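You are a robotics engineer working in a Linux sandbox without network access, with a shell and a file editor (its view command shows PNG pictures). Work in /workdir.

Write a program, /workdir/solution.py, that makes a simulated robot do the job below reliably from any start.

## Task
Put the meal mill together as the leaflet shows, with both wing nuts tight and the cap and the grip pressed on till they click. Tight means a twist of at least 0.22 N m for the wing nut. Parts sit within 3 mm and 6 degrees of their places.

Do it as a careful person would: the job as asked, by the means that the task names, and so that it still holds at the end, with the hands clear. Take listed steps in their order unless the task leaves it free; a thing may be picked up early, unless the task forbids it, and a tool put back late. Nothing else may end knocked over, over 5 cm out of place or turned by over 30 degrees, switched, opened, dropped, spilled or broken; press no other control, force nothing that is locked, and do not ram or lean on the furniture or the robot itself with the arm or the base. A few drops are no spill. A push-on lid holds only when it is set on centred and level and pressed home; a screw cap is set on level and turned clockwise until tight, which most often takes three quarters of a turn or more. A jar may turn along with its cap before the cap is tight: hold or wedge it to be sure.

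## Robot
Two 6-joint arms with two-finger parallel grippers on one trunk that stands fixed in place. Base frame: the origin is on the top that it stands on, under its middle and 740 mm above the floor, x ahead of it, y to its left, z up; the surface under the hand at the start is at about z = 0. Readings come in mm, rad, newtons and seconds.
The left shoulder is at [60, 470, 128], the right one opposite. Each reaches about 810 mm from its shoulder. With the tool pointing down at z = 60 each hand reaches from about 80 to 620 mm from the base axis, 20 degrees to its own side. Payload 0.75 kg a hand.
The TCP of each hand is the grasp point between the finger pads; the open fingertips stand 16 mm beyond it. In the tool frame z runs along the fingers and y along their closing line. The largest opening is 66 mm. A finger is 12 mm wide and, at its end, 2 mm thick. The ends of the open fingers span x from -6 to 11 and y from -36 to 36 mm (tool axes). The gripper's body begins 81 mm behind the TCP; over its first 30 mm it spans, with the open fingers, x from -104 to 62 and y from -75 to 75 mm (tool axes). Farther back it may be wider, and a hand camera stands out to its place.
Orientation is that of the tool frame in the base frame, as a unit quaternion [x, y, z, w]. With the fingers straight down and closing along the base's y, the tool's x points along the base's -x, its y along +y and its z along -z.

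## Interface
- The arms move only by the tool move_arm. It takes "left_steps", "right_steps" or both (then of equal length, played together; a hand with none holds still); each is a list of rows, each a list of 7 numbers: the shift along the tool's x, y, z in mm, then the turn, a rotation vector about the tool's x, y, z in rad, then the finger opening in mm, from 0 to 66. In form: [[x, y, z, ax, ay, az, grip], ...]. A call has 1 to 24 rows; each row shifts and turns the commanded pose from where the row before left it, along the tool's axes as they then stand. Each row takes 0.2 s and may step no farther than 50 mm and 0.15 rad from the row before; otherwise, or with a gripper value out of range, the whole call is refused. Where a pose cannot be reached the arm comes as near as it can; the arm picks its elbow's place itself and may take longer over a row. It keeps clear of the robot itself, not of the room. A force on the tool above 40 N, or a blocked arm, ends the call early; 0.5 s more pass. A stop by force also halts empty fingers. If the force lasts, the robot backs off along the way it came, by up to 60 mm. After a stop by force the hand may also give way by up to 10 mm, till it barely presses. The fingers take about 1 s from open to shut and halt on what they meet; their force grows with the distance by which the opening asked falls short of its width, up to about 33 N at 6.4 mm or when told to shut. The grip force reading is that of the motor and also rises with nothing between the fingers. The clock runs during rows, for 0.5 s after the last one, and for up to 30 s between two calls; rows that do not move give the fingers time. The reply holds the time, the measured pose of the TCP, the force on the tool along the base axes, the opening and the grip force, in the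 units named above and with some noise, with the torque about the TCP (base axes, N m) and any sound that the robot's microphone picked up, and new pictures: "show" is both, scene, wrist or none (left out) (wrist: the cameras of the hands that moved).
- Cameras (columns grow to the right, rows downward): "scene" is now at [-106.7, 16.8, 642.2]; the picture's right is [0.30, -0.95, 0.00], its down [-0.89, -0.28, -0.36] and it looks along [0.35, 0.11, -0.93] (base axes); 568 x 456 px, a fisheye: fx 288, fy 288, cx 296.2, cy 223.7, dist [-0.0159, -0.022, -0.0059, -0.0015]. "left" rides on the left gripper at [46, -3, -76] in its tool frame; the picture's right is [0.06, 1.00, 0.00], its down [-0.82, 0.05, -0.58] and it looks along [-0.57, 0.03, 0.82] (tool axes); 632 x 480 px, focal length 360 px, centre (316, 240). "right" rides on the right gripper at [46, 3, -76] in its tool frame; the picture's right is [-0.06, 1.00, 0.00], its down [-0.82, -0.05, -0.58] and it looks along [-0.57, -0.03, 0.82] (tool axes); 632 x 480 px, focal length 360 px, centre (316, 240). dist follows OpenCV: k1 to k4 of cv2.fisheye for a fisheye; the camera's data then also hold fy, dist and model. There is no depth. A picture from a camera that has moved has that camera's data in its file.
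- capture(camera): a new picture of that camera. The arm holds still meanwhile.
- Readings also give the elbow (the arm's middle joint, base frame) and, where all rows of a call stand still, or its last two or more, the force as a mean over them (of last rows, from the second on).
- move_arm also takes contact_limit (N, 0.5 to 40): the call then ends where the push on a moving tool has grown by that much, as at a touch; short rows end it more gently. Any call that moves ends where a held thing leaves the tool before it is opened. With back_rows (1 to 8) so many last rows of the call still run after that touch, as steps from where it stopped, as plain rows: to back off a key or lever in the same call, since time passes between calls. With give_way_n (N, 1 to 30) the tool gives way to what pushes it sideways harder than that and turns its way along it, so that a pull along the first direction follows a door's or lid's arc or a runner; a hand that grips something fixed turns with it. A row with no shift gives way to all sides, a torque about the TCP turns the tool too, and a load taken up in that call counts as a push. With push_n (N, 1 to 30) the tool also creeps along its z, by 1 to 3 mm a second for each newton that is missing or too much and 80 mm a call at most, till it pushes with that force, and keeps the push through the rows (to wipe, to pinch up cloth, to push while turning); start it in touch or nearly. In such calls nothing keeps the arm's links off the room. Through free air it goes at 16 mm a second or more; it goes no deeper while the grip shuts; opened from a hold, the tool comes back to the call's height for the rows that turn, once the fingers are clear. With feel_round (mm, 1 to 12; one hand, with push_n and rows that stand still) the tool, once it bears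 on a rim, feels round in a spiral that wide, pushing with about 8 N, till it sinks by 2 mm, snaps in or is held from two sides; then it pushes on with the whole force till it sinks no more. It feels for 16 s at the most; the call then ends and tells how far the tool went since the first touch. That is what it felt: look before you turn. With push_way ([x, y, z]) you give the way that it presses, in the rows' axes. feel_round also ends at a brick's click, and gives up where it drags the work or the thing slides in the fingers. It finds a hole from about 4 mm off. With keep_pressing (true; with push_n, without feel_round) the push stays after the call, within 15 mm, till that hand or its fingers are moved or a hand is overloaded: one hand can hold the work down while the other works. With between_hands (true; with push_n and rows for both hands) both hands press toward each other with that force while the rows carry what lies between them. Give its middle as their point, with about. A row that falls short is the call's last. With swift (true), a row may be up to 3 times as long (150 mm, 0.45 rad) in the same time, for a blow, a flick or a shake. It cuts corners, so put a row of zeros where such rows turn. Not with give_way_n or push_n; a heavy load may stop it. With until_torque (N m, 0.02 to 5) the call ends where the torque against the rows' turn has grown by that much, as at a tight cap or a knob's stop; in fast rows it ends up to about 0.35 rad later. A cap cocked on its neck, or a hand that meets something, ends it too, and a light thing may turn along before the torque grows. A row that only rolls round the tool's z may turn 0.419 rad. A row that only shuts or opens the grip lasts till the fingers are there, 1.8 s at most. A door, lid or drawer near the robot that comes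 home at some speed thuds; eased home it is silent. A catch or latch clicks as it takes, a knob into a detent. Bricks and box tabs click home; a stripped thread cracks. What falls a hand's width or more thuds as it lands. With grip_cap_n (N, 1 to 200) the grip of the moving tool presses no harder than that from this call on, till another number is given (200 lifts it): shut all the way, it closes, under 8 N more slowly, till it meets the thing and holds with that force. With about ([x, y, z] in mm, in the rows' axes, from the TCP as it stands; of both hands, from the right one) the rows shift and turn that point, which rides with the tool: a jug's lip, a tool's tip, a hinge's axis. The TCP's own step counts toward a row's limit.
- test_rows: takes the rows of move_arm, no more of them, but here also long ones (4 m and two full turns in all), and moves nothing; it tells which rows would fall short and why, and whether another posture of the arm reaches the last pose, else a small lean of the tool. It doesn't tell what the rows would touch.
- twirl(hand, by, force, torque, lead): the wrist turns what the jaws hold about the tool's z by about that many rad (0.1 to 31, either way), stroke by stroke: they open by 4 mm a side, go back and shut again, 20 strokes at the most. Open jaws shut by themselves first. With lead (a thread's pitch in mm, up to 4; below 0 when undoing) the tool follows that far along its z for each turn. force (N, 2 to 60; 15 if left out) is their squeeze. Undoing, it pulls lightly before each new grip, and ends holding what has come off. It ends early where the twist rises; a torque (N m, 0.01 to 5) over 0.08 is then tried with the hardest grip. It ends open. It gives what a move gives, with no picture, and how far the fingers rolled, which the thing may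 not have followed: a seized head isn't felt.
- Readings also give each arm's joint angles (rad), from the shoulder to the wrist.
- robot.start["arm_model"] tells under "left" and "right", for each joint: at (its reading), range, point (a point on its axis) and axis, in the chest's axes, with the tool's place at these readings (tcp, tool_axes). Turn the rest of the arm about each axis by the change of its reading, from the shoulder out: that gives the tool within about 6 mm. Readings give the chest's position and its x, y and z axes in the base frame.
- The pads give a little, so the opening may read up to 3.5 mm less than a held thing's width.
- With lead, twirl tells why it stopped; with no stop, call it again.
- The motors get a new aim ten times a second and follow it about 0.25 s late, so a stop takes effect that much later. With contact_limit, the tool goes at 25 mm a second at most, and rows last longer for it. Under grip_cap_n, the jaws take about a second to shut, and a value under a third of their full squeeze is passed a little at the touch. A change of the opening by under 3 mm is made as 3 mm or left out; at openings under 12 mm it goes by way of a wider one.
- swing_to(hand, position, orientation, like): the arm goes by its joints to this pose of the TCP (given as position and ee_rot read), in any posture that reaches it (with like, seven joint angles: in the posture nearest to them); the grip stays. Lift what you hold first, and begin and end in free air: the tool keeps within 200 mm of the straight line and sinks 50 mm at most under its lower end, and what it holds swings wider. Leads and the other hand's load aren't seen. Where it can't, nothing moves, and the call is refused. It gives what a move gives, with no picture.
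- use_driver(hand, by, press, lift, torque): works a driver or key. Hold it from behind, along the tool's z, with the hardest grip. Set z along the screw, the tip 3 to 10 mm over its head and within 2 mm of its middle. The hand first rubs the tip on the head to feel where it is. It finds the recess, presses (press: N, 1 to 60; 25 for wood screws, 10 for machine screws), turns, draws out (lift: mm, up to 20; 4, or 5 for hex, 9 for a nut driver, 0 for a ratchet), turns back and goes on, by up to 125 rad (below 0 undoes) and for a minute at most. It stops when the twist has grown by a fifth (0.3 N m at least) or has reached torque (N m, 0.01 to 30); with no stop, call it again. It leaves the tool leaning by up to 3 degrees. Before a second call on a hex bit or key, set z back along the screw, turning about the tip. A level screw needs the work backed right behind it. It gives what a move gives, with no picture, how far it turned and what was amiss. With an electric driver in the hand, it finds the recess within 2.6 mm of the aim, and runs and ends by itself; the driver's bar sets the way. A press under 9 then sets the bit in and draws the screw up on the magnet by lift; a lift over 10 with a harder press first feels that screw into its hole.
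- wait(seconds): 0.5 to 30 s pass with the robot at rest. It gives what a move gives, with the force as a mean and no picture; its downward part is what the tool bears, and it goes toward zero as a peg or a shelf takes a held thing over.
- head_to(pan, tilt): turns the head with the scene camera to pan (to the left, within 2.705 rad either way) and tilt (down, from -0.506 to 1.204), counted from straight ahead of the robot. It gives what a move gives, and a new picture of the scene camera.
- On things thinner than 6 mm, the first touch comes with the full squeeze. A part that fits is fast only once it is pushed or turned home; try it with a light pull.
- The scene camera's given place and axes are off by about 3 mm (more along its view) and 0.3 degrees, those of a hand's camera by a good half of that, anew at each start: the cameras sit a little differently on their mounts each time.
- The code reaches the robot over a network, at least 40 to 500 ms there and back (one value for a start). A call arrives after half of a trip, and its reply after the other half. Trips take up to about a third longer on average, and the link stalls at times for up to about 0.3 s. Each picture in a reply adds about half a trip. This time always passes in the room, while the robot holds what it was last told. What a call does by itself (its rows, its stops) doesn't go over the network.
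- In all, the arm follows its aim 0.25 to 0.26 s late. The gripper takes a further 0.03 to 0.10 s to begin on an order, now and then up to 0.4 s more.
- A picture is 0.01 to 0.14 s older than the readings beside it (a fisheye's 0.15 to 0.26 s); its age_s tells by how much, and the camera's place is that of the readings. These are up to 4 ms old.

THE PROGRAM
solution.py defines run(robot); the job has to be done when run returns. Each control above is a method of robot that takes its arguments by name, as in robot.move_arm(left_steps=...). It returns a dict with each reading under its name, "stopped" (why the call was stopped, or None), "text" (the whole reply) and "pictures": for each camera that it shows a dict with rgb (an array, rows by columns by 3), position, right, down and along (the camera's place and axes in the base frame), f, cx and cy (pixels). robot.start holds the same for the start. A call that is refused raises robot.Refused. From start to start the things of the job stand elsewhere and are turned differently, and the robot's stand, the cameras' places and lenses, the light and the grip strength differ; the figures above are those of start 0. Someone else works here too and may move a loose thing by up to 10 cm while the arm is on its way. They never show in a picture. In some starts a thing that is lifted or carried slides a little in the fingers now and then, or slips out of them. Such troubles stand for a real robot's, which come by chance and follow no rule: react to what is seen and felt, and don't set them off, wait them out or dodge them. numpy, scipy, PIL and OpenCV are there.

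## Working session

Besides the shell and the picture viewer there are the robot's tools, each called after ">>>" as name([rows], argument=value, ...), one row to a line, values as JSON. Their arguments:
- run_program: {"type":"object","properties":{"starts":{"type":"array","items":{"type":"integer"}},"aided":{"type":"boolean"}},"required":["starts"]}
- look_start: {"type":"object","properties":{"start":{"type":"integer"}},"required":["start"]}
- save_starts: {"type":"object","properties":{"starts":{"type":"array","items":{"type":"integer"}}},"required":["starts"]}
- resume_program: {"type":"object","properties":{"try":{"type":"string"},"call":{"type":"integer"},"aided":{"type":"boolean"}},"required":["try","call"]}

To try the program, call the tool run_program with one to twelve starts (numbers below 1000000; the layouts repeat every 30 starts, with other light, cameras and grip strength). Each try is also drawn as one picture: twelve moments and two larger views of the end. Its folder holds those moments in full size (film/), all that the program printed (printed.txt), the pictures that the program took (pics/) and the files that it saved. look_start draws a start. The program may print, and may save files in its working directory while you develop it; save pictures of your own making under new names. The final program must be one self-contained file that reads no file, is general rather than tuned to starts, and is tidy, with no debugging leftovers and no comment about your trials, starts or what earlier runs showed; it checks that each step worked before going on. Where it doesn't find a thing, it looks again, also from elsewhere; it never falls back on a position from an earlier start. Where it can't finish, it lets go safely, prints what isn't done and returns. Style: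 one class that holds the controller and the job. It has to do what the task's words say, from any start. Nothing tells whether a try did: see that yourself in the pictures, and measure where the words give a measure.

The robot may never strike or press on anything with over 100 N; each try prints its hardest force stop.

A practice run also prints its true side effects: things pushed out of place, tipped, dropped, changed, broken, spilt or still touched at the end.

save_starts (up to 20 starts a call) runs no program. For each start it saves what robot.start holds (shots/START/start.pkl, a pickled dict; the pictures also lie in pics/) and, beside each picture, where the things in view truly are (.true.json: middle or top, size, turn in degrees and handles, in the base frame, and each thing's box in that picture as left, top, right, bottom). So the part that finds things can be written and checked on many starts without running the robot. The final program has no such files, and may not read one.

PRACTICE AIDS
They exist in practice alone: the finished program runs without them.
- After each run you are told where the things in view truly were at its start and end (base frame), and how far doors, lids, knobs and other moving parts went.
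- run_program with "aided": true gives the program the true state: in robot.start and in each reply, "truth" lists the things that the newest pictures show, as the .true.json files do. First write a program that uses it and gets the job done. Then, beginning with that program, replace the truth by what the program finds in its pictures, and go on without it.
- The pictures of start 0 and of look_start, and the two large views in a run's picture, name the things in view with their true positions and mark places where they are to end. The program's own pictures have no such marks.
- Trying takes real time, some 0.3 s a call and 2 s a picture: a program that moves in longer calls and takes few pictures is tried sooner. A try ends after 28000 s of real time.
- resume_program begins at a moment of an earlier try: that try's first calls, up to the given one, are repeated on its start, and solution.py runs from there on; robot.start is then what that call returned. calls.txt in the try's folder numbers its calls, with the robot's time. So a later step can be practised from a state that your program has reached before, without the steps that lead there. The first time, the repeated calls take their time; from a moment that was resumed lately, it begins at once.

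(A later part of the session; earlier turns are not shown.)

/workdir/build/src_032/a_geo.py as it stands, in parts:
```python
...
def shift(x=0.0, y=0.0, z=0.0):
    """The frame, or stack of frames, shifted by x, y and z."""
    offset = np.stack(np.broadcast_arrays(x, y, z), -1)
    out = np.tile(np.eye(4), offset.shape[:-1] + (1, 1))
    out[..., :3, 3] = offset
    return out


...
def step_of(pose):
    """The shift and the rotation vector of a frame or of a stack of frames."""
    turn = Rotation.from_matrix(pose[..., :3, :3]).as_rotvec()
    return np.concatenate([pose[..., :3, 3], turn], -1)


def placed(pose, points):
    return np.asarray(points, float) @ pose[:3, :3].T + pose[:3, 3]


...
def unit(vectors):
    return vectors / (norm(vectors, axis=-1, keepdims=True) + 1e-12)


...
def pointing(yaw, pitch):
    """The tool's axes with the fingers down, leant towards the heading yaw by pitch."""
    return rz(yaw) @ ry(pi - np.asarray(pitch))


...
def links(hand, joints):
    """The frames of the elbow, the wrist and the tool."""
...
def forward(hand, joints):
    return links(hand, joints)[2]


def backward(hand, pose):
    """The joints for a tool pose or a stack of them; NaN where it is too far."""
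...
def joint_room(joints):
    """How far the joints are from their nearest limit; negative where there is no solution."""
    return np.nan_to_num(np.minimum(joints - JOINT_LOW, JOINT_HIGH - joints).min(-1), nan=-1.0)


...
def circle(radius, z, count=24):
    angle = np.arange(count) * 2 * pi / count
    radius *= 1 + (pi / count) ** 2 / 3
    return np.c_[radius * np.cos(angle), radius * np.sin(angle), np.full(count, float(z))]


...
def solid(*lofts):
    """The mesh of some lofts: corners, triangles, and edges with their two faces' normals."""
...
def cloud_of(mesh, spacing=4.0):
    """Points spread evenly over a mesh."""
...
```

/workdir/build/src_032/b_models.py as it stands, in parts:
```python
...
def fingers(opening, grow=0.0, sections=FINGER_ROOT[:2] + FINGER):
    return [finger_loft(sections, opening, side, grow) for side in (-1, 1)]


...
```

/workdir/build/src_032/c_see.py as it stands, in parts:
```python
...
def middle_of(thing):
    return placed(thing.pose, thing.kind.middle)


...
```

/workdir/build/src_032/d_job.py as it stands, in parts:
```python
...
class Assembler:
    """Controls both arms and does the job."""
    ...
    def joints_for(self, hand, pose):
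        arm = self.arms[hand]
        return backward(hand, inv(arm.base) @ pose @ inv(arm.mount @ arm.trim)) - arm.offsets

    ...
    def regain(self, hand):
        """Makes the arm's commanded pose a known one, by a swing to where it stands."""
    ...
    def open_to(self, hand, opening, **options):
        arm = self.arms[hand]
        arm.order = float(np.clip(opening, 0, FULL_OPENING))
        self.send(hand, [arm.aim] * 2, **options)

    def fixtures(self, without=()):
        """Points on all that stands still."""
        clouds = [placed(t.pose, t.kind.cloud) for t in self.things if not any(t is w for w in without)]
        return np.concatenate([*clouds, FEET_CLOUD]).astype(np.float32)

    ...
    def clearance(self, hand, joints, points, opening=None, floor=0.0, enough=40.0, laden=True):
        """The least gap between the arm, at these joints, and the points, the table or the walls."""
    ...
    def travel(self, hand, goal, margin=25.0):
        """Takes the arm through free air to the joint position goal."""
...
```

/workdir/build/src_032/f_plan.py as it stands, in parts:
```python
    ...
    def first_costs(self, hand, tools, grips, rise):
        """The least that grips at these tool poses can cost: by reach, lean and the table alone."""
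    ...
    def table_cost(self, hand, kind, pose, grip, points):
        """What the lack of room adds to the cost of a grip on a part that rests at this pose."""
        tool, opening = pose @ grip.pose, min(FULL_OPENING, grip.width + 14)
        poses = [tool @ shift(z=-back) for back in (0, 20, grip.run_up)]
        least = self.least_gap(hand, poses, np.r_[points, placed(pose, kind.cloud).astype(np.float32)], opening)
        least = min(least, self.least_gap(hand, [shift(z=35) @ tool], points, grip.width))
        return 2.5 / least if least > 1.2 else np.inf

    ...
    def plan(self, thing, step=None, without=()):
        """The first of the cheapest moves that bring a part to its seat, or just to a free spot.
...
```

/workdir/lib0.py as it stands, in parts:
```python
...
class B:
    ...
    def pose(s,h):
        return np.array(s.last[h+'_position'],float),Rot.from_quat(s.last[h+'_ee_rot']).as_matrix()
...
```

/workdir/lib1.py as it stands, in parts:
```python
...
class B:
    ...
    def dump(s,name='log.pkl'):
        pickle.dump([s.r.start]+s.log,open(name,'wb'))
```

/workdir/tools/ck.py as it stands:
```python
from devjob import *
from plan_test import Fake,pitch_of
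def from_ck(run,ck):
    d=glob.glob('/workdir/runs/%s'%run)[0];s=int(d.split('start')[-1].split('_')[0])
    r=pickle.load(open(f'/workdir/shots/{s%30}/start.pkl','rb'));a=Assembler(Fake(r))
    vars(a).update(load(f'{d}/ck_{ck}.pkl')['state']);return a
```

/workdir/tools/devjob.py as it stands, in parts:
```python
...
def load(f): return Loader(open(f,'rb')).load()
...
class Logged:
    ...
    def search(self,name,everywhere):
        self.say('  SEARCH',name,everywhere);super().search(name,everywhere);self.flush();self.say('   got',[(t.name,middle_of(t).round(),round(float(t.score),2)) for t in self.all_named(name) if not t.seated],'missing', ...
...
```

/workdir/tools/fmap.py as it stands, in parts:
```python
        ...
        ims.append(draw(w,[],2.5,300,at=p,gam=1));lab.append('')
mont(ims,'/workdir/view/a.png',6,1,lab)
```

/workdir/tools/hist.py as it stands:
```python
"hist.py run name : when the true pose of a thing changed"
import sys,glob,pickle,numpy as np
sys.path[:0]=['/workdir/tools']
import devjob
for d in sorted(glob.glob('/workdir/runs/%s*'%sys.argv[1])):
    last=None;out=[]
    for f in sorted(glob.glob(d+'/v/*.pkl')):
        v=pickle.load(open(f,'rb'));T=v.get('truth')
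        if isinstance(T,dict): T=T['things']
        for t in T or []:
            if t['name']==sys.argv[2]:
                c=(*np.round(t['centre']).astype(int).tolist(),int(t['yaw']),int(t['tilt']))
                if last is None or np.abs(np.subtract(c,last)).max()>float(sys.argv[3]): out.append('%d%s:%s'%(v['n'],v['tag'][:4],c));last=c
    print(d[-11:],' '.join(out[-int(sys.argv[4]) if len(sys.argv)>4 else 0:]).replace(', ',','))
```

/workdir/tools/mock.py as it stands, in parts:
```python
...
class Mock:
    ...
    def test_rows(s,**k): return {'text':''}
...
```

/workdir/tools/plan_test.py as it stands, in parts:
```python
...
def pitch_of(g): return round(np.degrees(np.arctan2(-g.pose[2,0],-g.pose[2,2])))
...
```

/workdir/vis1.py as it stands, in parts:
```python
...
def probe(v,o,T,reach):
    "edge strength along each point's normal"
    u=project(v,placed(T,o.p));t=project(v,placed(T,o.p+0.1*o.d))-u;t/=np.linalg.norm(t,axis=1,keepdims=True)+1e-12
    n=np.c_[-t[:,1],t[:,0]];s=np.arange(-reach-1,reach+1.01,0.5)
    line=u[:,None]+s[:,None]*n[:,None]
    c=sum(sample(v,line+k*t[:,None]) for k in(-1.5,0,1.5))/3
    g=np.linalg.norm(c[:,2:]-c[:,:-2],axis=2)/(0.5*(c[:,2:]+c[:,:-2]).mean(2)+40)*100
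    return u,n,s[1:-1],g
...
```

```bash
cd /workdir; export OMP_NUM_THREADS=1 OPENBLAS_NUM_THREADS=1; cat > /tmp/body2.py <<'E'
import sys;sys.path[:0]=['/workdir/tools']
from devjob import *
np.set_printoptions(suppress=True,linewidth=220)
bad,good=pickle.load(open('/tmp/body.pkl','rb'))
BODY=cloud_of(solid(*HAND_BODY),8)
FC={}
def feats(h,q,o):
    o=int(round(o/4)*4)
    if o not in FC: FC[o]=cloud_of(solid(*fingers(o)),4)
    el,wr,T=links(h,q);S=SHOULDER[h]
    out=[]
    for cl in (FC[o],BODY):
        P=placed(T,cl)-S*(1,1,0);r=norm(P[:,:2],axis=1);i=r.argmin()
        a=el[:3,3]-S;s=np.clip((P-(0,0,128))@a/(a@a),0,1);d=norm(P-(0,0,128)-s[:,None]*a,axis=1);j=d.argmin()
        out+=[r[i],P[i,2],*cl[i],d[j],s[j]*306]
    return np.array(out)
for b in bad:
    if b[5]<=9 and b[6]<0.11: print(b[0],b[1],b[3][1:5].round(2),b[5],b[6],feats(b[2],b[3],b[4]).round())
G=[g for g in good if g[1][2]>2.3][::5]
F=np.array([feats(*g) for g in G]);pickle.dump((G,F),open('/tmp/goodF.pkl','wb'))
print(len(G))
for k in (0,5,7,12):
    print('col',k)
    for i in np.argsort(F[:,k])[:40:4]: print('  ',G[i][1][1:5].round(2),F[i].round())
E
python /tmp/body2.py
```

```text
/029_start0 1262 [-0.31  2.78  0.52  0.72] 3.0 0.0 [ 129.   71.  -24.  -24.  -75.  141.    0.   77.  104.  -22.  -76. -108.   81.    0.]
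/029_start0 1280 [-0.3   2.7   0.12  0.73] 3.0 0.0 [ 119.   54.  -27.  -48.  -44.  127.    0.   93.  118.  -22.  -76. -108.   93.    0.]
/029_start0 1428 [-0.3   2.73  0.13  0.75] 4.0 0.017 [107.  51.  27.  48. -44. 117.   0.  82.  84.  22.  76. -75.  83.   0.]
/029_start0 1453 [-0.42  2.7   0.37  0.9 ] 4.0 0.0 [ 112.  105.   24.   48.  -75.  115.    0.   84.  138.   22.   76. -108.   84.    0.]
/029_start0 1455 [-0.35  2.73  0.42  0.79] 8.0 0.0 [ 114.   87.   24.   48.  -75.  121.    0.   85.  119.   22.   76. -108.   85.    0.]
/029_start0 1456 [-0.31  2.74  0.44  0.74] 5.0 0.0 [ 114.   78.   24.   48.  -75.  125.    0.   85.  110.   22.   76. -108.   87.    0.]
/029_start0 1457 [-0.29  2.74  0.45  0.72] 8.0 0.0 [ 116.   75.   24.   48.  -75.  127.    0.   87.  107.   22.   76. -108.   89.    0.]
/029_start0 1458 [-0.29  2.74  0.45  0.72] 9.0 0.0 [ 116.   75.   24.   48.  -75.  128.    0.   87.  107.   22.   76. -108.   89.    0.]
/031_start0 258 [-0.08  2.61  0.69  1.09] 3.0 0.0 [133. 106. -24.  52. -75. 134.   0. 109. 104. -22.  76. -75. 110.   2.]
/031_start0 1620 [-0.13  2.67 -0.86  1.04] 4.0 0.0 [ 129.   76.  -24.  -56.  -75.  136.    0.  107.  110.   -9.  -76. -108.  108.    0.]
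/031_start0 1621 [-0.03  2.7  -0.98  0.93] 3.0 0.0 [ 131.   54.  -24.  -56.  -75.  148.    0.  108.   79.  -22.  -76. -108.  115.    0.]
/031_start0 1623 [-0.06  2.7  -0.93  0.96] 7.0 0.017 [ 128.   59.  -24.  -56.  -75.  142.    0.  105.   84.  -22.  -76. -108.  110.    0.]
031_start13 510 [-0.02  2.51 -0.21  1.24] 3.0 0.0 [ 114.   14.   -1.   17.   16.  125.    0.   93.  162. -105.   28.  -91.   86.   49.]
031_start19 191 [0.1  2.48 0.53 1.39] 5.0 0.0 [117.  93. -27.  50. -44. 122.   0. 114. 107. -22.  76. -75. 113.  86.]
031_start19 193 [0.12 2.54 0.58 1.31] 7.0 0.0 [110.  78. -27.  50. -44. 121.   0. 101.  92. -22.  76. -75. 107.   0.]
031_start19 194 [0.14 2.58 0.63 1.24] 4.0 0.0 [106.  67. -27.  50. -44. 121.   0.  93.  81. -22.  76. -75. 104.   0.]
031_start19 196 [0.17 2.6  0.64 1.25] 8.0 0.0 [101.  65. -27.  50. -44. 118.   0.  87.  78. -22.  76. -75. 100.   0.]
031_start19 203 [-0.38  2.51  0.24  1.34] 3.0 0.052 [103. 130.  27. -56. -44. 103.   0. 102. 169.  66. -13. -66. 107.  23.]
031_start19 217 [-0.04  2.49 -0.52  1.43] 4.0 0.0 [110. 118. -27. -54. -44. 111.   6. 106. 135. -22. -76. -75. 104.  24.]
031_start19 230 [-0.14  2.44 -0.39  1.48] 3.0 0.035 [111. 145. -27. -56. -44. 110.  23. 109. 169. -22. -76. -75. 107.  47.]
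031_start19 271 [ 0.09  2.5  -0.53  1.33] 5.0 0.0 [114.  88. -27. -54. -44. 121.   0. 111. 105. -22. -76. -75. 113.   9.]
031_start19 272 [ 0.12  2.56 -0.59  1.24] 3.0 0.0 [107.  72. -27. -54. -44. 120.   0.  98.  89. -22. -76. -75. 105.   0.]
031_start19 274 [ 0.14  2.59 -0.61  1.21] 8.0 0.0 [102.  67. -27. -54. -44. 117.   0.  91.  83. -22. -76. -75. 101.   0.]
031_start19 281 [-0.39  2.52 -0.16  1.36] 3.0 0.087 [106. 131.  27.  56. -44. 106.   0.  91. 168.  66.  13. -66.  97.  23.]
031_start19 294 [ 0.22  2.46 -0.49  1.34] 4.0 0.0 [116.  71. -27. -56. -44. 129.   0. 121.  85. -22. -76. -75. 117.  79.]
/033_start0 810 [-0.1   2.67 -0.89  1.01] 5.0 0.0 [ 131.   70.  -24.  -56.  -75.  140.    0.  109.  103.   -9.  -76. -108.  111.    0.]
/033_start0 811 [-0.11  2.67 -0.87  1.03] 7.0 0.0 [ 130.   73.  -24.  -56.  -75.  138.    0.  109.  107.   -9.  -76. -108.  110.    0.]
/033_start0 813 [-0.05  2.69 -0.92  0.97] 7.0 0.035 [ 128.   60.  -24.  -56.  -75.  141.    0.  106.   85.  -22.  -76. -108.  111.    0.]
033_start10 575 [-0.52  2.67 -0.01  0.97] 9.0 0.0 [ 107.  128.   24.  -44.  -75.  107.    0.   76.  160.   22.  -76. -108.   77.    0.]
033_start10 577 [-0.52  2.68 -0.    0.96] 3.0 0.0 [ 107.  126.   24.  -44.  -75.  107.    0.   76.  158.   22.  -76. -108.   77.    0.]
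033_start10 578 [-0.46  2.72 -0.01  0.86] 3.0 0.0 [ 107.  107.   24.  -44.  -75.  109.    0.   76.  139.   22.  -76. -108.   76.    0.]
033_start10 586 [-0.47  2.51  0.06  1.42] 3.0 0.087 [111.  85.   8.  32.  16. 115.   0.  81. 181.  66.  13. -66.  92.  29.]
033_start10 598 [-0.47  2.61  0.18  1.11] 5.0 0.017 [105. 112.  27.  44. -44. 106.   0.  85. 141.  22.  76. -75.  86.   0.]
033_start10 600 [-0.44  2.63  0.19  1.07] 3.0 0.0 [105. 104.  27.  44. -44. 108.   0.  85. 133.  22.  76. -75.  85.   0.]
033_start10 601 [-0.4   2.66  0.2   0.99] 4.0 0.0 [104.  87.  27.  44. -44. 108.   0.  82. 116.  22.  76. -75.  83.   0.]
033_start10 609 [-0.45  2.51  0.03  1.43] 6.0 0.087 [111.  83.   8.  32.  16. 116.   0.  82. 180.  66.  13. -66.  92.  30.]
033_start10 611 [-0.46  2.51  0.07  1.43] 2.0 0.07 [105.  82.   8.  32.  16. 110.   0.  78. 180.  66.  13. -66.  89.  30.]
033_start10 613 [-0.46  2.51  0.07  1.43] 4.0 0.105 [106.  83.   8.  32.  16. 110.   0.  79. 180.  66.  13. -66.  90.  30.]
033_start10 626 [-0.47  2.62  0.21  1.08] 7.0 0.0 [105. 109. -27. -48. -44. 106.   0.  85. 137. -22. -76. -75.  85.   0.]
033_start10 628 [-0.44  2.64  0.21  1.03] 6.0 0.0 [103.  99. -27. -48. -44. 106.   0.  83. 127. -22. -76. -75.  83.   0.]
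033_start10 629 [-0.37  2.7   0.23  0.9 ] 3.0 0.0 [102.  73. -27. -48. -44. 107.   0.  80. 102. -22. -76. -75.  82.   0.]
033_start10 631 [-0.4   2.69  0.24  0.99] 4.0 0.0 [ 95.  84. -27. -48. -44.  99.   0.  74. 113. -22. -76. -75.  76.   0.]
033_start10 637 [-0.46  2.51  0.1   1.43] 4.0 0.105 [106.  84.   8.  32.  16. 110.   0.  80. 181.  66.  13. -66.  91.  31.]
033_start11 1180 [0.05 2.52 0.44 1.25] 3.0 0.0 [110.  79.  27.  50. -44. 121.   0. 108.  98.  22.  76. -75. 112.   0.]
033_start11 1210 [0.13 2.49 0.46 1.35] 3.0 0.0 [112.  83. -27. -50. -44. 121.   0. 113.  99. -22. -76. -75. 110.  77.]
033_start11 1240 [0.09 2.5  0.46 1.31] 3.0 0.0 [110.  83. -27. -50. -44. 119.   0. 110. 101. -22. -76. -75. 111.  71.]
033_start11 1271 [0.08 2.53 0.47 1.29] 3.0 0.0 [106.  80. -27. -50. -44. 117.   0. 104.  98. -22. -76. -75. 109.   0.]
033_start11 1298 [0.18 2.47 0.47 1.38] 3.0 0.0 [114.  81. -27. -50. -44. 124.   0. 117.  96. -22. -76. -75. 111.  83.]
033_start11 1317 [-0.03  2.39  0.29  1.49] 2.0 0.07 [113.  71.   8. -33.  16. 120.   0. 125. 172. -22. -76. -75. 116.  65.]
033_start19 206 [0.14 2.5  0.52 1.28] 4.0 0.0 [118.  71. -27.  50. -44. 131.   0. 114.  87. -22.  76. -75. 114.  70.]
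033_start19 266 [0.   2.49 0.51 1.38] 2.0 0.087 [114. 108. -27.  54. -44. 115.   1. 108. 126. -22.  76. -75. 107.  20.]
033_start19 308 [ 0.18  2.47 -0.53  1.35] 7.0 0.0 [116.  79. -27. -56. -44. 126.   0. 117.  94. -22. -76. -75. 121.  82.]
033_start19 309 [ 0.19  2.51 -0.57  1.3 ] 4.0 0.0 [110.  70. -27. -56. -44. 125.   0. 109.  85. -22. -76. -75. 117.   1.]
033_start19 311 [ 0.2   2.54 -0.59  1.27] 7.0 0.0 [106.  68. -27. -56. -44. 122.   0. 101.  82. -22. -76. -75. 111.   0.]
033_start19 326 [ 0.05  2.46 -0.48  1.42] 1.0 0.105 [116.  78.  17. -49. -23. 123.   5. 118. 135.  -4. -76. -75. 111.  46.]
033_start19 335 [-0.09  2.38 -0.23  1.49] 6.0 0.087 [113.  79.   8. -33.  16. 120.   0. 126. 177.  -4. -76. -75. 119.  65.]
033_start19 340 [-0.06  2.36 -0.26  1.51] 3.0 0.052 [116.  83.   8. -33.  16. 122.   0. 130. 176.   9. -76. -75. 122.  65.]
033_start21 195 [-0.32  2.45 -0.1   1.47] 5.0 0.035 [113.  81.   8.  32.  16. 121.   0.  98. 181.  66.  13. -66. 104.  41.]
033_start21 199 [-0.31  2.44 -0.08  1.46] 4.0 0.035 [117.  81.   8.  32.  16. 125.   0. 101. 181.  66.  13. -66. 106.  41.]
033_start21 239 [ 0.02  2.46 -0.5   1.43] 8.0 0.0 [116. 108. -27. -56. -44. 117.   3. 119. 122. -22. -76. -75. 113.  93.]
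033_start21 425 [ 0.02  2.51 -0.61  1.43] 6.0 0.0 [111. 109. -27. -56. -44. 112.   2. 106. 122. -22. -76. -75. 105.  16.]
033_start21 446 [ 0.16  2.52 -0.62  1.32] 4.0 0.0 [112.  76. -27. -56. -44. 124.   0. 107.  88. -22. -76. -75. 114.   0.]
033_start21 448 [ 0.16  2.56 -0.63  1.28] 3.0 0.017 [104.  69. -27. -56. -44. 120.   0.  98.  82. -22. -76. -75. 108.   0.]
2240
col 0
   [-1.03  2.46 -0.52  2.35] [   1.  256.  -24.  -48.  -72.   44.  121.    1.  320.   17.  -32. -118.   90.  133.]
   [-1.41  3.18  0.12  1.53] [  4. -18.  -9. -33.  -9.  83.  23.   2.  57.  -7. -14. -81.   4.  38.]
   [-0.99  2.38  0.11  1.79] [ 33. 245.  27.  42. -44.  78.  12.  29. 280.  33.  32. -81. 112.  80.]
   [ 0.57  3.06 -0.15  1.39] [  39.  150.   24.   24.  -75.   44.    0.    1.   81.  -25.    0. -133.    3.   20.]
   [-0.66  2.59  0.56  1.78] [ 49. 219.  14.  56. -75.  61.  17.  29. 218.  13.  76. -75.  63.  63.]
   [-0.61  2.41 -0.19  1.81] [ 56. 153.   8. -33.  16.  62.   0.  54. 253.  66. -13. -66.  98.  95.]
   [-0.18  2.58  0.49  1.74] [ 60. 143. -20. -53. -36.  59.  15.  65. 193.   9. -76. -75.  64.  66.]
   [-0.36  2.53 -0.35  1.67] [ 62. 135. -10.  45. -14.  62.   0.  61. 209.  22.  76. -75.  73.  70.]
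   [-0.17  2.68  0.09  1.11] [ 65.  12.   9.  35.  12.  90.   0.  73. 104.  66.  13. -66.  77.   0.]
   [-0.95  2.36  0.03  1.39] [  71.  261.  -24.  -56.  -75.  130.   20.   41.  420.  -20.  -32. -235.  127.   56.]
col 5
   [-0.86  2.79  0.27  1.69] [   1.  117.  -20.   43.  -35.    2.   19.    2.  196.   22.   53. -101.   11.   55.]
   [-0.24  3.07 -1.02  2.53] [ 38. 255. -24. -24. -75.  40. 120.   1. 254. -22. -61. -85.   3.  88.]
   [-0.37  2.43  0.05  1.94] [ 49. 164.   8.  32.  16.  53.  30.  69. 249.  66.  13. -66.  88. 107.]
   [-0.66  2.59  0.56  1.78] [ 49. 219.  14.  56. -75.  61.  17.  29. 218.  13.  76. -75.  63.  63.]
   [ 0.19  2.41 -0.23  1.81] [ 61. 112.  -1.  33.  16.  62.   6. 125. 180.  22.  76. -75.  97.  95.]
   [-0.36  2.43  0.    1.69] [ 75. 124.   8.  32.  16.  75.   0.  89. 214.  66.  13. -66. 101.  71.]
   [-1.07  2.4   0.2   1.75] [ 36. 236.  27. -38. -44.  78.   0.  15. 287.  59. -13. -92. 103.  87.]
   [-1.05  2.73  0.7   1.23] [  77.  164.  -24.  -56.  -75.   85.    0.   16.  321.   33.  -32. -235.   65.    0.]
   [-0.56  2.46  0.09  1.59] [ 87. 118.   8.  32.  16.  87.   0.  67. 216.  66.  13. -66.  94.  58.]
   [-0.3   2.43 -0.12  1.6 ] [ 85. 101.   8. -33.  16.  89.   0.  95. 200.  66. -13. -66. 102.  62.]
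col 7
   [-1.03  2.46 -0.52  2.35] [   1.  256.  -24.  -48.  -72.   44.  121.    1.  320.   17.  -32. -118.   90.  133.]
   [-0.86  2.79  0.27  1.69] [   1.  117.  -20.   43.  -35.    2.   19.    2.  196.   22.   53. -101.   11.   55.]
   [-1.04  2.39  0.14  1.55] [  39.  264.   21.  -56.  -75.  101.    0.   11.  290.   22.  -76. -108.  109.   73.]
   [-0.72  2.75 -0.49  1.13] [ 103.  151.  -24.  -36.  -75.  105.    0.   16.  166. -105.  -28. -119.   24.    3.]
   [-1.    2.76  0.3   0.84] [  96.  148.   24.   56.  -75.   98.    0.   20.  289.   33.   32. -235.   81.    0.]
   [-0.78  2.56 -0.43  1.41] [  95.  218.  -24.  -56.  -75.  115.    4.   28.  202. -105.  -28.  -91.   64.   46.]
   [-0.82  2.84 -0.95  0.97] [ 132.  129.  -24.  -36.  -75.  132.    0.   30.  140. -105.  -28. -138.   32.    0.]
   [-0.23  2.72 -0.35  1.73] [ 43. 139.  12.  24. -43.  43.  11.  34. 165.  21.  65. -75.  35.  37.]
   [-0.84  2.32 -0.02  1.64] [  59.  274.   24.   56.  -75.  103.    0.   39.  307.   22.   76. -108.  119.   93.]
   [-0.75  2.46  0.22  1.35] [ 115.  227.  -24.  -48.  -75.  136.    3.   41.  271. -105.  -28. -138.   87.   60.]
col 12
   [-0.48  3.08  0.03  2.26] [  51.  207.   24.    4.  -75.   28.   90.    1.  132.  -40.  -10. -138.    1.  124.]
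   [-0.86  2.79  0.27  1.69] [   1.  117.  -20.   43.  -35.    2.   19.    2.  196.   22.   53. -101.   11.   55.]
   [-0.84  2.75 -0.03  0.9 ] [ 115.  146.  -24.  -36.  -75.  117.    0.   18.  180. -105.  -28. -138.   34.    0.]
   [-0.74  2.91  0.72  1.2 ] [  62.  117.  -24.   56.  -75.   63.    0.   41.  147.  -22.   76. -108.   42.   14.]
   [-0.2   3.   -1.57  1.13] [ 126.   55.   24.  -56.  -75.  136.    0.   53.  166.  -33.  -32. -213.   53.   38.]
   [-0.39  2.8  -1.53  2.28] [ 104.  274.   -8.  -24.  -75.  118.  105.   45.  239.   22.  -76. -108.   61.  103.]
   [-0.76  2.73 -0.66  1.39] [ 97. 182.  24. -36. -75. 110.  13.  53. 170.  66. -13. -92.  64.   0.]
   [-0.67  2.68 -0.61  0.96] [ 136.  165.  -24.   56.  -75.  141.    0.   55.  171. -105.   28. -134.   64.    0.]
   [-0.47  2.64  0.16  0.88] [ 146.  130.  -24.  -48.  -75.  146.    0.   62.  180. -105.  -28. -138.   66.    0.]
   [-0.11  2.92 -1.95  0.8 ] [ 166.   58.   24.  -56.  -75.  180.    0.   72.  142.   33.  -32. -235.   70.   20.]
```

```bash
cd /workdir; export OMP_NUM_THREADS=1 OPENBLAS_NUM_THREADS=1; python tools/hist.py 033_start11 "wing nut" 0.5 0 | tr ' ' '\n' | awk -F: '!s[$2]++' | head -20; cat > /tmp/d.py <<'E'
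import sys;sys.path[:0]=['/workdir/tools']
from ck import *
np.set_printoptions(suppress=True,linewidth=220,precision=2)
a=from_ck('033_start11','end')
for t in a.things: print(t.name,middle_of(t).round(),t.pose[:3,2],t.pose[:3,1],t.seated)
nut=[t for t in a.things if t.name=='wing nut'][0]
print(a.plan(nut,STAGES[10]),a.plan(nut))
pts=a.fixtures([nut]);kind=nut.kind
for h in SIDE:
  for k in (0,1):
    P=nut.pose@rz(k*pi)
    c=a.first_costs(h,P@np.array([g.pose for g in kind.grips])[:,None],kind.grips,(0,0,35))[:,0]
    for g,cc in zip(kind.grips,c):
        if cc<np.inf:
            T=P@g.pose
            gaps=[a.clearance(h,a.joints_for(h,T@shift(z=-b)),pts,min(66,g.width+14),laden=False) for b in (0,20,g.run_up)]
            print(h,k,g.width,pitch_of(g),T[:3,2],round(cc,2),a.table_cost(h,kind,P,g,pts),np.round(gaps,1))
E
python /tmp/d.py
```

```text
033_start11
2prep:(194,415,8,137,90)
2prep:(453,376,8,109,90)
1143wing:(185,406,11,136,0)
1344wing:(182,405,11,144,0)
mill [334. -28. 104.] [ 0. -0.  1.] [-0.  1.  0.] True
leaflet [578. 365. 130.] [0. 0. 1.] [-0.06  1.   -0.  ] False
tin [ 611. -495.   88.] [0. 0. 1.] [-0.02  1.   -0.  ] False
block [251. 154.  13.] [ 0. -0.  1.] [-0.15 -0.99 -0.  ] False
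board [256. 303.  10.] [-0. -0.  1.] [0. 1. 0.] False
setting ring [ 245. -255.    7.] [-0. -0.  1.] [0. 1. 0.] False
cap [ 327. -358.   10.] [ 0. -0.  1.] [0.02 1.   0.  ] False
rest [ 394. -226.    6.] [-0.  0.  1.] [-0.23 -0.97  0.  ] False
spacer [342.  46. 174.] [-0.    0.01  1.  ] [1.   0.03 0.  ] True
worm [341. -27. 129.] [-0.    0.01  1.  ] [-0.11  0.99 -0.01] True
cone burr [341. -28.  96.] [-0.01  0.03  1.  ] [-0.08  1.   -0.03] True
grip [376. 275.  15.] [ 0.69 -0.72  0.05] [0.73 0.69 0.  ] False
spacer [ 342. -102.  174.] [-0.    0.01  1.  ] [ 0.01 -1.    0.01] True
wing nut [454. 378.   8.] [ 0.94  0.33 -0.  ] [-0.33  0.94 -0.  ] False
crank [ 541. -239.   22.] [0. 0. 1.] [ 0.84 -0.55 -0.  ] False
pan [323. -28.  25.] [ 0. -0.  1.] [ 1.  0. -0.] True
shaft [342. -27. 150.] [0.   0.01 1.  ] [ 1.    0.08 -0.  ] True
ring burr [341. -28.  93.] [-0.01  0.    1.  ] [1.   0.   0.01] True
hopper [341. -28. 131.] [0. 0. 1.] [-0.  1. -0.] True
bridge [341. -27. 189.] [ 0. -0.  1.] [ 0.01 -1.   -0.  ] True
bush [342. -26. 195.] [-0.    0.01  1.  ] [-1.   -0.08 -0.  ] True
wing nut [183. 407.  10.] [0. 0. 1.] [-0.82  0.58  0.  ] False
namespace(hand='left', grip=namespace(width=38, cost=0.84, dip=0.0, pose=array([[-0.1 ,  0.  , -0.99, 11.25],
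       [ 0.  ,  1.  ,  0.  ,  0.  ],
       [ 0.99,  0.  , -0.1 , 14.17],
       [ 0.  ,  0.  ,  0.  ,  1.  ]]), run_up=55.0), turn=array([[-1., -0.,  0.,  0.],
       [ 0., -1.,  0.,  0.],
       [ 0.,  0.,  1.,  0.],
       [ 0.,  0.,  0.,  1.]]), final=True, moves=1, goal=array([[ 0.26, -0.97,  0.  , -0.  ],
       [ 0.97,  0.26,  0.  ,  0.  ],
       [ 0.  ,  0.  ,  1.  ,  0.  ],
       [ 0.  ,  0.  ,  0.  ,  1.  ]]), drop=np.float64(0.0)) namespace(hand='left', grip=namespace(width=11, cost=1.0, dip=0.0, pose=array([[  0. ,  -0. ,   1. , -16. ],
       [ -1. ,   0. ,   0. ,   3. ],
       [ -0. ,  -1. ,  -0. ,   5.5],
       [  0. ,   0. ,   0. ,   1. ]]), run_up=55.0), turn=array([[ 1., -0.,  0.,  0.],
       [ 0.,  1.,  0.,  0.],
       [ 0.,  0.,  1.,  0.],
       [ 0.,  0.,  0.,  1.]]), final=False, moves=1, goal=array([[ -0.15,  -0.48,  -0.87, 110.17],
       [ -0.27,  -0.82,   0.5 , 146.25],
       [ -0.95,   0.31,   0.  ,   8.03],
       [  0.  ,   0.  ,   0.  ,   1.  ]]), drop=0.0)
left 0 38 46 [-0.66 -0.23 -0.72] 0.36 inf [-35.1 -39.1 -36.3]
left 0 38 50 [-0.61 -0.21 -0.77] 0.35 inf [-32.2 -35.9 -37.3]
left 0 38 54 [-0.56 -0.19 -0.81] 0.35 inf [-20.4 -21.3 -23.5]
left 0 38 62 [-0.44 -0.15 -0.88] 0.37 inf [-20.7 -22.6 -23. ]
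left 0 38 72 [-0.29 -0.1  -0.95] 0.4 inf [-20.  -22.7 -23. ]
left 0 38 84 [-0.1  -0.03 -0.99] 0.46 inf [-13.8  -7.7   2. ]
left 0 38 47 [-0.64 -0.22 -0.73] 0.36 inf [-34.5 -36.6 -36.2]
left 0 38 50 [-0.61 -0.21 -0.77] 0.35 inf [-30.4 -33.9 -35.3]
left 0 11 45 [-0. -0. -1.] 0.54 0.8537602134400534 [ 7.9 24.3 35.7]
left 0 11 33 [ 0.07 -0.2  -0.98] 0.61 0.9834243345227357 [ 7.1 26.7 40. ]
left 0 11 57 [-0.07  0.2  -0.98] 0.61 0.8418159105724736 [ 6.8 17.7 26.6]
left 0 11 21 [ 0.13 -0.38 -0.91] 0.68 1.0264647182120505 [ 6.5 24.8 40. ]
left 0 11 69 [-0.13  0.38 -0.91] 0.68 0.8542076309712504 [ 6.  10.4 18.5]
left 0 11 12 [ 0.18 -0.51 -0.84] 0.72 0.9459130317432081 [ 6.2 23.  40. ]
left 0 11 78 [-0.18  0.51 -0.84] 0.73 1.2042410099042649 [ 2.1  7.  12.4]
left 0 11 5 [ 0.21 -0.61 -0.77] 0.75 1.3739934278474457 [ 6.1 21.4 38.7]
left 0 11 85 [-0.21  0.61 -0.77] 0.77 inf [-1.2  3.3  6.3]
left 0 11 -72 [-0. -0. -1.] 0.54 0.9149098645699982 [ 7.9 21.6 35.7]
left 0 11 -84 [-0.07  0.2  -0.98] 0.6 0.9578494572579813 [ 7.1 17.7 23.8]
left 0 11 -60 [ 0.07 -0.2  -0.98] 0.61 0.8737984787591945 [ 6.8 26.4 40. ]
left 0 11 -96 [-0.13  0.38 -0.91] 0.66 1.000425328837963 [ 3.7 10.2 17.9]
left 0 11 -48 [ 0.13 -0.38 -0.91] 0.68 0.8380428701587251 [ 6.  24.3 40. ]
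left 0 11 -105 [-0.18  0.51 -0.84] 0.71 inf [ 0.   3.9 12.4]
left 0 11 -39 [ 0.18 -0.51 -0.84] 0.72 1.1190702646214583 [ 5.6 22.3 40. ]
left 0 11 -112 [-0.21  0.61 -0.77] 0.76 inf [-2.7  0.7  3.9]
left 0 11 -32 [ 0.21 -0.61 -0.77] 0.75 1.6732058182811573 [ 5.3 20.6 38.7]
left 1 38 -72 [-0.29 -0.1  -0.95] 0.45 inf [-4.1 -0.8  2.6]
left 1 38 -84 [-0.1  -0.03 -0.99] 0.49 1.0630002611716107 [ 2.4 14.5 23.7]
left 1 38 -43 [-0.69 -0.24 -0.68] 0.39 inf [-35.8 -37.3 -33. ]
left 1 38 -40 [-0.72 -0.25 -0.64] 0.46 inf [-36.  -34.9 -33.7]
```

```bash
cd /workdir; cat tools/harness.py; sed -n 1,95p src/a_geo.py
```

```text
import sys,os
os.environ["OMP_NUM_THREADS"]=os.environ["OPENBLAS_NUM_THREADS"]="1"
sys.path[:0]=['/workdir','/workdir/tools']
from devjob import *
class Dev(Logged,Assembler): pass
def run(robot):
    cfg=json.load(open('/workdir/cfg.json'));first=0
    if cfg.get('raw'): return exec(open('/workdir/'+cfg['raw']).read(),{**globals(),'robot':robot})
    if cfg.get('restore'): a=Dev.__new__(Dev);a.robot=robot
    else: a=Dev(robot)
    a.setup()
    try:
        if cfg.get('restore'):
            a.restore(glob.glob('/workdir/runs/%s*'%cfg['restore'])[0]+'/ck_%s.pkl'%cfg.get('ck',cfg['first']));first=cfg['first']
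        else:
            a.tag='prepare';a.prepare();a.check_truth();a.checkpoint('found');a.tag='room';a.make_room()
        if cfg.get('pre'): exec(open('/workdir/'+cfg['pre']).read(),{**globals(),'a':a})
        for i,st in list(enumerate(STAGES))[first:cfg.get('last',99)]:
            if i in cfg.get('skip',()): continue
            a.checkpoint(i);a.tag=st.name;a.say('STAGE',i,st.name);a.robot.limit=a.robot.n+(600 if i in(10,11) else 400)
            try: a.fit_part(st)
            except Exception as e:
                import traceback;a.say('FAILED',i,st.name,e if type(e) is RuntimeError else 'CRASH '+traceback.format_exc()[-1200:])
                if not (cfg.get('go_on') and sum(t.seated for t in a.things)>i+1): break
        else:
            a.checkpoint(cfg.get('last',99))
            if 'last' not in cfg:
                a.robot.limit=a.robot.n+200;a.tag='square';a.say('STAGE square');a.square_crank();a.say('ALL DONE')
        a.robot.limit=a.robot.n+200
        if cfg.get('post'): exec(open('/workdir/'+cfg['post']).read(),{**globals(),'a':a})
        a.clear_hands()
    except Exception:
        import traceback;a.say('CRASH',traceback.format_exc()[-1200:])
    finally:
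        a.checkpoint('end')
"""Puts the meal mill together with two arms, by sight and by touch.

Lengths are in mm and angles in rad. A pose is a 4x4 frame in the robot's base frame.
The parts are known as meshes, which are fitted to the edges in the pictures. The arms
are calibrated on the mill's body, so all planning is done in true poses.
"""
from collections import Counter
from contextlib import suppress
from itertools import islice, product
from types import SimpleNamespace as Record

import cv2
import numpy as np
from numpy import pi, radians
from numpy.linalg import inv, norm
from scipy.ndimage import percentile_filter
from scipy.optimize import least_squares
from scipy.sparse.csgraph import dijkstra
from scipy.spatial import ConvexHull, cKDTree
from scipy.spatial.transform import Rotation

# ---------------------------------------------------------------------------- frames


def spin(axis, angle):
    """The frame, or stack of frames, turned about axis 0, 1 or 2."""
    angle = np.asarray(angle, float)
    out = np.tile(np.eye(4), angle.shape + (1, 1))
    a, b = (axis + 1) % 3, (axis + 2) % 3
    out[..., a, a] = out[..., b, b] = np.cos(angle)
    out[..., b, a], out[..., a, b] = np.sin(angle), -np.sin(angle)
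    return out


def rx(angle):
    return spin(0, angle)


def ry(angle):
    return spin(1, angle)


def rz(angle):
    return spin(2, angle)


def shift(x=0.0, y=0.0, z=0.0):
    """The frame, or stack of frames, shifted by x, y and z."""
    offset = np.stack(np.broadcast_arrays(x, y, z), -1)
    out = np.tile(np.eye(4), offset.shape[:-1] + (1, 1))
    out[..., :3, 3] = offset
    return out


def nudge(step):
    """The frame for a shift and a rotation vector."""
    out = shift(*step[:3])
    out[:3, :3] = Rotation.from_rotvec(step[3:]).as_matrix()
    return out


def step_of(pose):
    """The shift and the rotation vector of a frame or of a stack of frames."""
    turn = Rotation.from_matrix(pose[..., :3, :3]).as_rotvec()
    return np.concatenate([pose[..., :3, 3], turn], -1)


def placed(pose, points):
    return np.asarray(points, float) @ pose[:3, :3].T + pose[:3, 3]


def heading_of(pose):
    """The direction of a frame's x axis, seen from above."""
    return np.arctan2(pose[1, 0], pose[0, 0])


def unit(vectors):
    return vectors / (norm(vectors, axis=-1, keepdims=True) + 1e-12)


def box_corners(points):
    return np.array(list(product(*zip(points.min(0), points.max(0)))))


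def between(first, last, count):
    """Poses in even steps along the straight way; the last is included, the first is not."""
    step = step_of(inv(first) @ last)
    return np.array([first @ nudge(step * (i + 1) / count) for i in range(count)])


def pointing(yaw, pitch):
    """The tool's axes with the fingers down, leant towards the heading yaw by pitch."""
    return rz(yaw) @ ry(pi - np.asarray(pitch))
```

```bash
cd /workdir; mkdir -p ex; cat > ex/probe_body.py <<'E'
a=Assembler(robot);rng=np.random.default_rng(1);out=[]
a.mill=Record(pose=shift(340,0,0))
for hand in SIDE:
    a.regain(hand);a.floor=0;a.travel(hand,a.arms[hand].rest)
    for cur in (66,10):
        a.open_to(hand,cur);n=0
        while n<170:
            head=rng.uniform(-1.6,2.2)*SIDE[hand];z=rng.choice([rng.uniform(12,60),rng.uniform(12,200)])
            R=pointing(rng.uniform(-pi,pi),radians(rng.uniform(0,55)))@rz(rng.uniform(-pi,pi))
            rs=270-8.0*np.arange(24)
            P=shift(SHOULDER[hand][0]+rs*np.cos(head),SHOULDER[hand][1]+rs*np.sin(head),z)@R
            Q=backward(hand,P);ok=np.cumsum(joint_room(Q)<0)==0
            if ok.sum()<12 or placed(P[0],HAND_CORNERS)[:,2].min()<0: continue
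            P=P[ok];n+=1;o=float(rng.choice([10,40,66]))
            # reach the first pose by way of joint space
            q0=backward(hand,a.arms[hand].aim);lead=forward(hand,np.linspace(q0,Q[0],4)[1:-1])
            chain=np.array([a.arms[hand].aim,*lead,*P[:22]])
            rows=[[*s,o] for s in step_of(inv(chain[:-1])@chain[1:]).tolist()]
            try: t=robot.test_rows(**{hand+'_steps':rows})['text']
            except robot.Refused as e: t='REFUSED '+str(e)
            out.append(dict(hand=hand,cur=cur,o=o,poses=chain[1:],text=t))
pickle.dump(out,open('probe.pkl','wb'))
E
echo '{"raw":"ex/probe_body.py"}' > cfg.json
```

```text
(no output)
```

>>> run_program(starts=[0])

```text
start 0: the program ran to its end; ended at 322 s after 688 calls; force stops 0; side effects: none; picture: runs/034_start0/film.png
truly, at the start (base frame, mm): meal pan middle [182.0, -166.0, 17.0], turned -11.0 degrees; mill shaft middle [110.0, 101.0, 104.0], turned -65.0 degrees; cone burr middle [290.0, -228.0, 17.0], turned 63.0 degrees; ring burr middle [52.0, -144.0, 14.0], turned -121.0 degrees; feed worm middle [246.0, -434.0, 16.0], turned 166.0 degrees; hopper middle [395.0, 190.0, 33.0], turned -90.0 degrees; spacer middle [325.0, 68.0, 10.0], turned 69.0 degrees; spacer middle [267.0, 361.0, 22.0], turned 140.0 degrees; bridge middle [547.0, -212.0, 17.0], turned -71.0 degrees; bush middle [209.0, 371.0, 23.0], turned -16.0 degrees; setting ring middle [350.0, -308.0, 7.0], turned -178.0 degrees; crank middle [522.0, -38.0, 23.0], turned 129.0 degrees; wing nut middle [158.0, 282.0, 8.0], turned -94.0 degrees; wing nut middle [356.0, 435.0, 8.0], turned 10.0 degrees; crank grip middle [335.0, 342.0, 15.0], turned -82.0 degrees; shaft cap middle [152.0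, -295.0, 10.0], turned 66.0 degrees
truly, at the end (base frame, mm): meal pan middle [182.0, -166.0, 17.0], turned -11.0 degrees; mill shaft middle [110.0, 101.0, 104.0], turned -65.0 degrees; cone burr middle [290.0, -228.0, 17.0], turned 63.0 degrees; ring burr middle [52.0, -144.0, 14.0], turned -121.0 degrees; feed worm middle [246.0, -434.0, 16.0], turned 166.0 degrees; hopper middle [395.0, 190.0, 33.0], turned -90.0 degrees; spacer middle [325.0, 68.0, 10.0], turned 69.0 degrees; spacer middle [267.0, 361.0, 22.0], turned 140.0 degrees; bridge middle [547.0, -212.0, 17.0], turned -71.0 degrees; bush middle [209.0, 371.0, 23.0], turned -16.0 degrees; setting ring middle [350.0, -308.0, 7.0], turned -178.0 degrees; crank middle [522.0, -38.0, 23.0], turned 129.0 degrees; wing nut middle [158.0, 282.0, 8.0], turned -94.0 degrees; wing nut middle [356.0, 435.0, 8.0], turned 10.0 degrees; crank grip middle [335.0, 342.0, 15.0], turned -82.0 degrees; shaft cap middle [152.0, -295.0, 10.0], turned 66.0 degrees
```

```bash
cd /workdir; export OMP_NUM_THREADS=1 OPENBLAS_NUM_THREADS=1; ls runs/034_start0; python - <<'E'
import pickle
o=pickle.load(open('/workdir/runs/034_start0/probe.pkl','rb'))
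print(len(o))
for x in o[:6]: print(x['hand'],x['cur'],x['o'],len(x['poses']),x['text'][:700],'\n')
E
```

```text
calls.txt
film
film.png
pics
printed.txt
probe.pkl
solution.py
680
left 66 66.0 24 left hand would fall short: row 13, 14, 15, 16, 17, 18, 19, 20, 21, 22, 23, 24 (row 13: the arm would meet the robot's body; short by 4.0 mm and 0.0 rad; no clear posture reaches the last pose from here) 

left 66 66.0 18 left hand would fall short: row 11, 12, 13, 14, 15, 16, 17, 18 (row 11: the arm would meet the robot's body; short by 5.0 mm and 0.0 rad; no clear posture reaches the last pose from here) 

left 66 40.0 24 left hand would fall short: row 17, 18, 19, 20, 21, 22, 23, 24 (row 17: the arm would meet the robot's body; short by 3.0 mm and 0.0 rad; no clear posture reaches the last pose from here) 

left 66 66.0 16 every row is in reach 

left 66 66.0 24 left hand would fall short: row 22, 23, 24 (row 22: the arm would meet the robot's body; short by 5.0 mm and 0.0 rad; no clear posture reaches the last pose from here) 

left 66 66.0 24 every row is in reach 
```

```bash
cd /workdir; export OMP_NUM_THREADS=1 OPENBLAS_NUM_THREADS=1; cat > /tmp/body3.py <<'E'
import sys;sys.path[:0]=['/workdir/tools']
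from devjob import *
import re
np.set_printoptions(suppress=True,linewidth=220)
O=pickle.load(open('/workdir/runs/034_start0/probe.pkl','rb'))
B=[];OK=[]
for x in O:
    m=re.search(r"\(row (\d+): the arm would meet the robot's body; short by ([\d.]+) mm and ([\d.]+)",x['text'])
    if m:
        k=int(m[1])-1
        if k<4 or float(m[2])>12: continue
        P=x['poses'];d=unit((P[k-1]-P[k])[:3,3]);T=shift(*(d*float(m[2])))@P[k]
        B.append((x['hand'],T,x['cur'],x['o'],d))
    elif 'every' in x['text']: OK.append((x['hand'],x['poses'][-1],x['cur'],x['o']))
print(len(B),len(OK),Counter(re.sub(r'[\d.,]+','',x['text'])[-120:].split('(')[-1][:50] for x in O))
pickle.dump((B,OK),open('/tmp/bound.pkl','wb'))
BODY=cloud_of(solid(*HAND_BODY),8)
import matplotlib;matplotlib.use('Agg');import matplotlib.pyplot as plt
fig,ax=plt.subplots(2,3,figsize=(16,10))
for j,(name,f) in enumerate((('cur',lambda b:b[2]),('row',lambda b:b[3]),('66',lambda b:66))):
    R=[]
    for b in B:
        h,T=b[:2];S=SHOULDER[h]*(1,1,0)
        P=placed(T,cloud_of(solid(*fingers(f(b))),6))-S;r=norm(P[:,:2],axis=1);i=r.argmin()
        Pb=placed(T,BODY)-S;rb=norm(Pb[:,:2],axis=1)
        R.append((r[i],P[i,2],rb.min(),Pb[rb.argmin(),2],np.degrees(np.arctan2(P[i,1],P[i,0]))*SIDE[h],b[2],b[3]))
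    R=np.array(R);ax[0,j].scatter(R[:,0],R[:,1],c=R[:,2],s=12,cmap='jet');ax[0,j].set_title(name);ax[1,j].scatter(R[:,4],R[:,0],c=R[:,5]+R[:,6]/3,s=12,cmap='jet')
plt.tight_layout();plt.savefig('/workdir/view/a.png',dpi=80)
E
python /tmp/body3.py
```

```text
486 193 Counter({"row : the arm would meet the robot's body; short b": 437, 'every row is in reach': 193, 'd  rad; no clear posture reaches the last pose fro': 25, '  rad; no clear posture reaches the last pose from': 14, 'nd  rad; no clear posture reaches the last pose fr': 7, ' rad; no clear posture reaches the last pose from ': 4})Traceback (most recent call last):
  File "/tmp/body3.py", line 18, in <module>
    import matplotlib;matplotlib.use('Agg');import matplotlib.pyplot as plt
    ^^^^^^^^^^^^^^^^^
ModuleNotFoundError: No module named 'matplotlib'
```

```bash
cd /workdir; export OMP_NUM_THREADS=1 OPENBLAS_NUM_THREADS=1; cat > /tmp/body4.py <<'E'
import sys;sys.path[:0]=['/workdir/tools']
from devjob import *
np.set_printoptions(suppress=True,linewidth=220)
B,OK=pickle.load(open('/tmp/bound.pkl','rb'))
BODY=cloud_of(solid(*HAND_BODY),8);FC={o:cloud_of(solid(*fingers(o)),6) for o in (10,40,66)}
img=np.full((1000,1500,3),255,np.uint8)
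def dot(cx,cy,x,y,c): cv2.circle(img,(int(cx*500+x),int(cy*500+480-y)),3,c,-1)
for j,f in enumerate((lambda b:b[2],lambda b:b[3],lambda b:66)):
    R=[]
    for b in B:
        h,T=b[:2];S=SHOULDER[h]*(1,1,0)
        P=placed(T,FC[int(f(b))])-S;r=norm(P[:,:2],axis=1);i=r.argmin()
        Pb=placed(T,BODY)-S;rb=norm(Pb[:,:2],axis=1)
        c=cv2.applyColorMap(np.uint8([[np.clip((rb.min()-60)*2.5,0,255)]]),cv2.COLORMAP_JET)[0,0].tolist()
        dot(j,0,(r[i]-50)*3,P[i,2]*2,c);ang=np.degrees(np.arctan2(P[i,1],P[i,0]))*SIDE[h]
        dot(j,1,ang*1.8+200,(r[i]-50)*3,(255,0,0) if b[2]==66 else (0,0,255))
        R.append(r[i])
    print(j,np.percentile(R,[5,25,50,75,95]).round())
    for v in (75,100,125,150): cv2.line(img,(j*500+(v-50)*3,0),(j*500+(v-50)*3,490),(200,200,200));cv2.line(img,(j*500,980-(v-50)*3),(j*500+490,980-(v-50)*3),(200,200,200))
cv2.imwrite('/workdir/view/a.png',img)
E
python /tmp/body4.py
```

```text
0 [ 77. 106. 113. 119. 153.]
1 [ 79. 101. 112. 125. 153.]
2 [ 73.  92. 107. 118. 140.]
```

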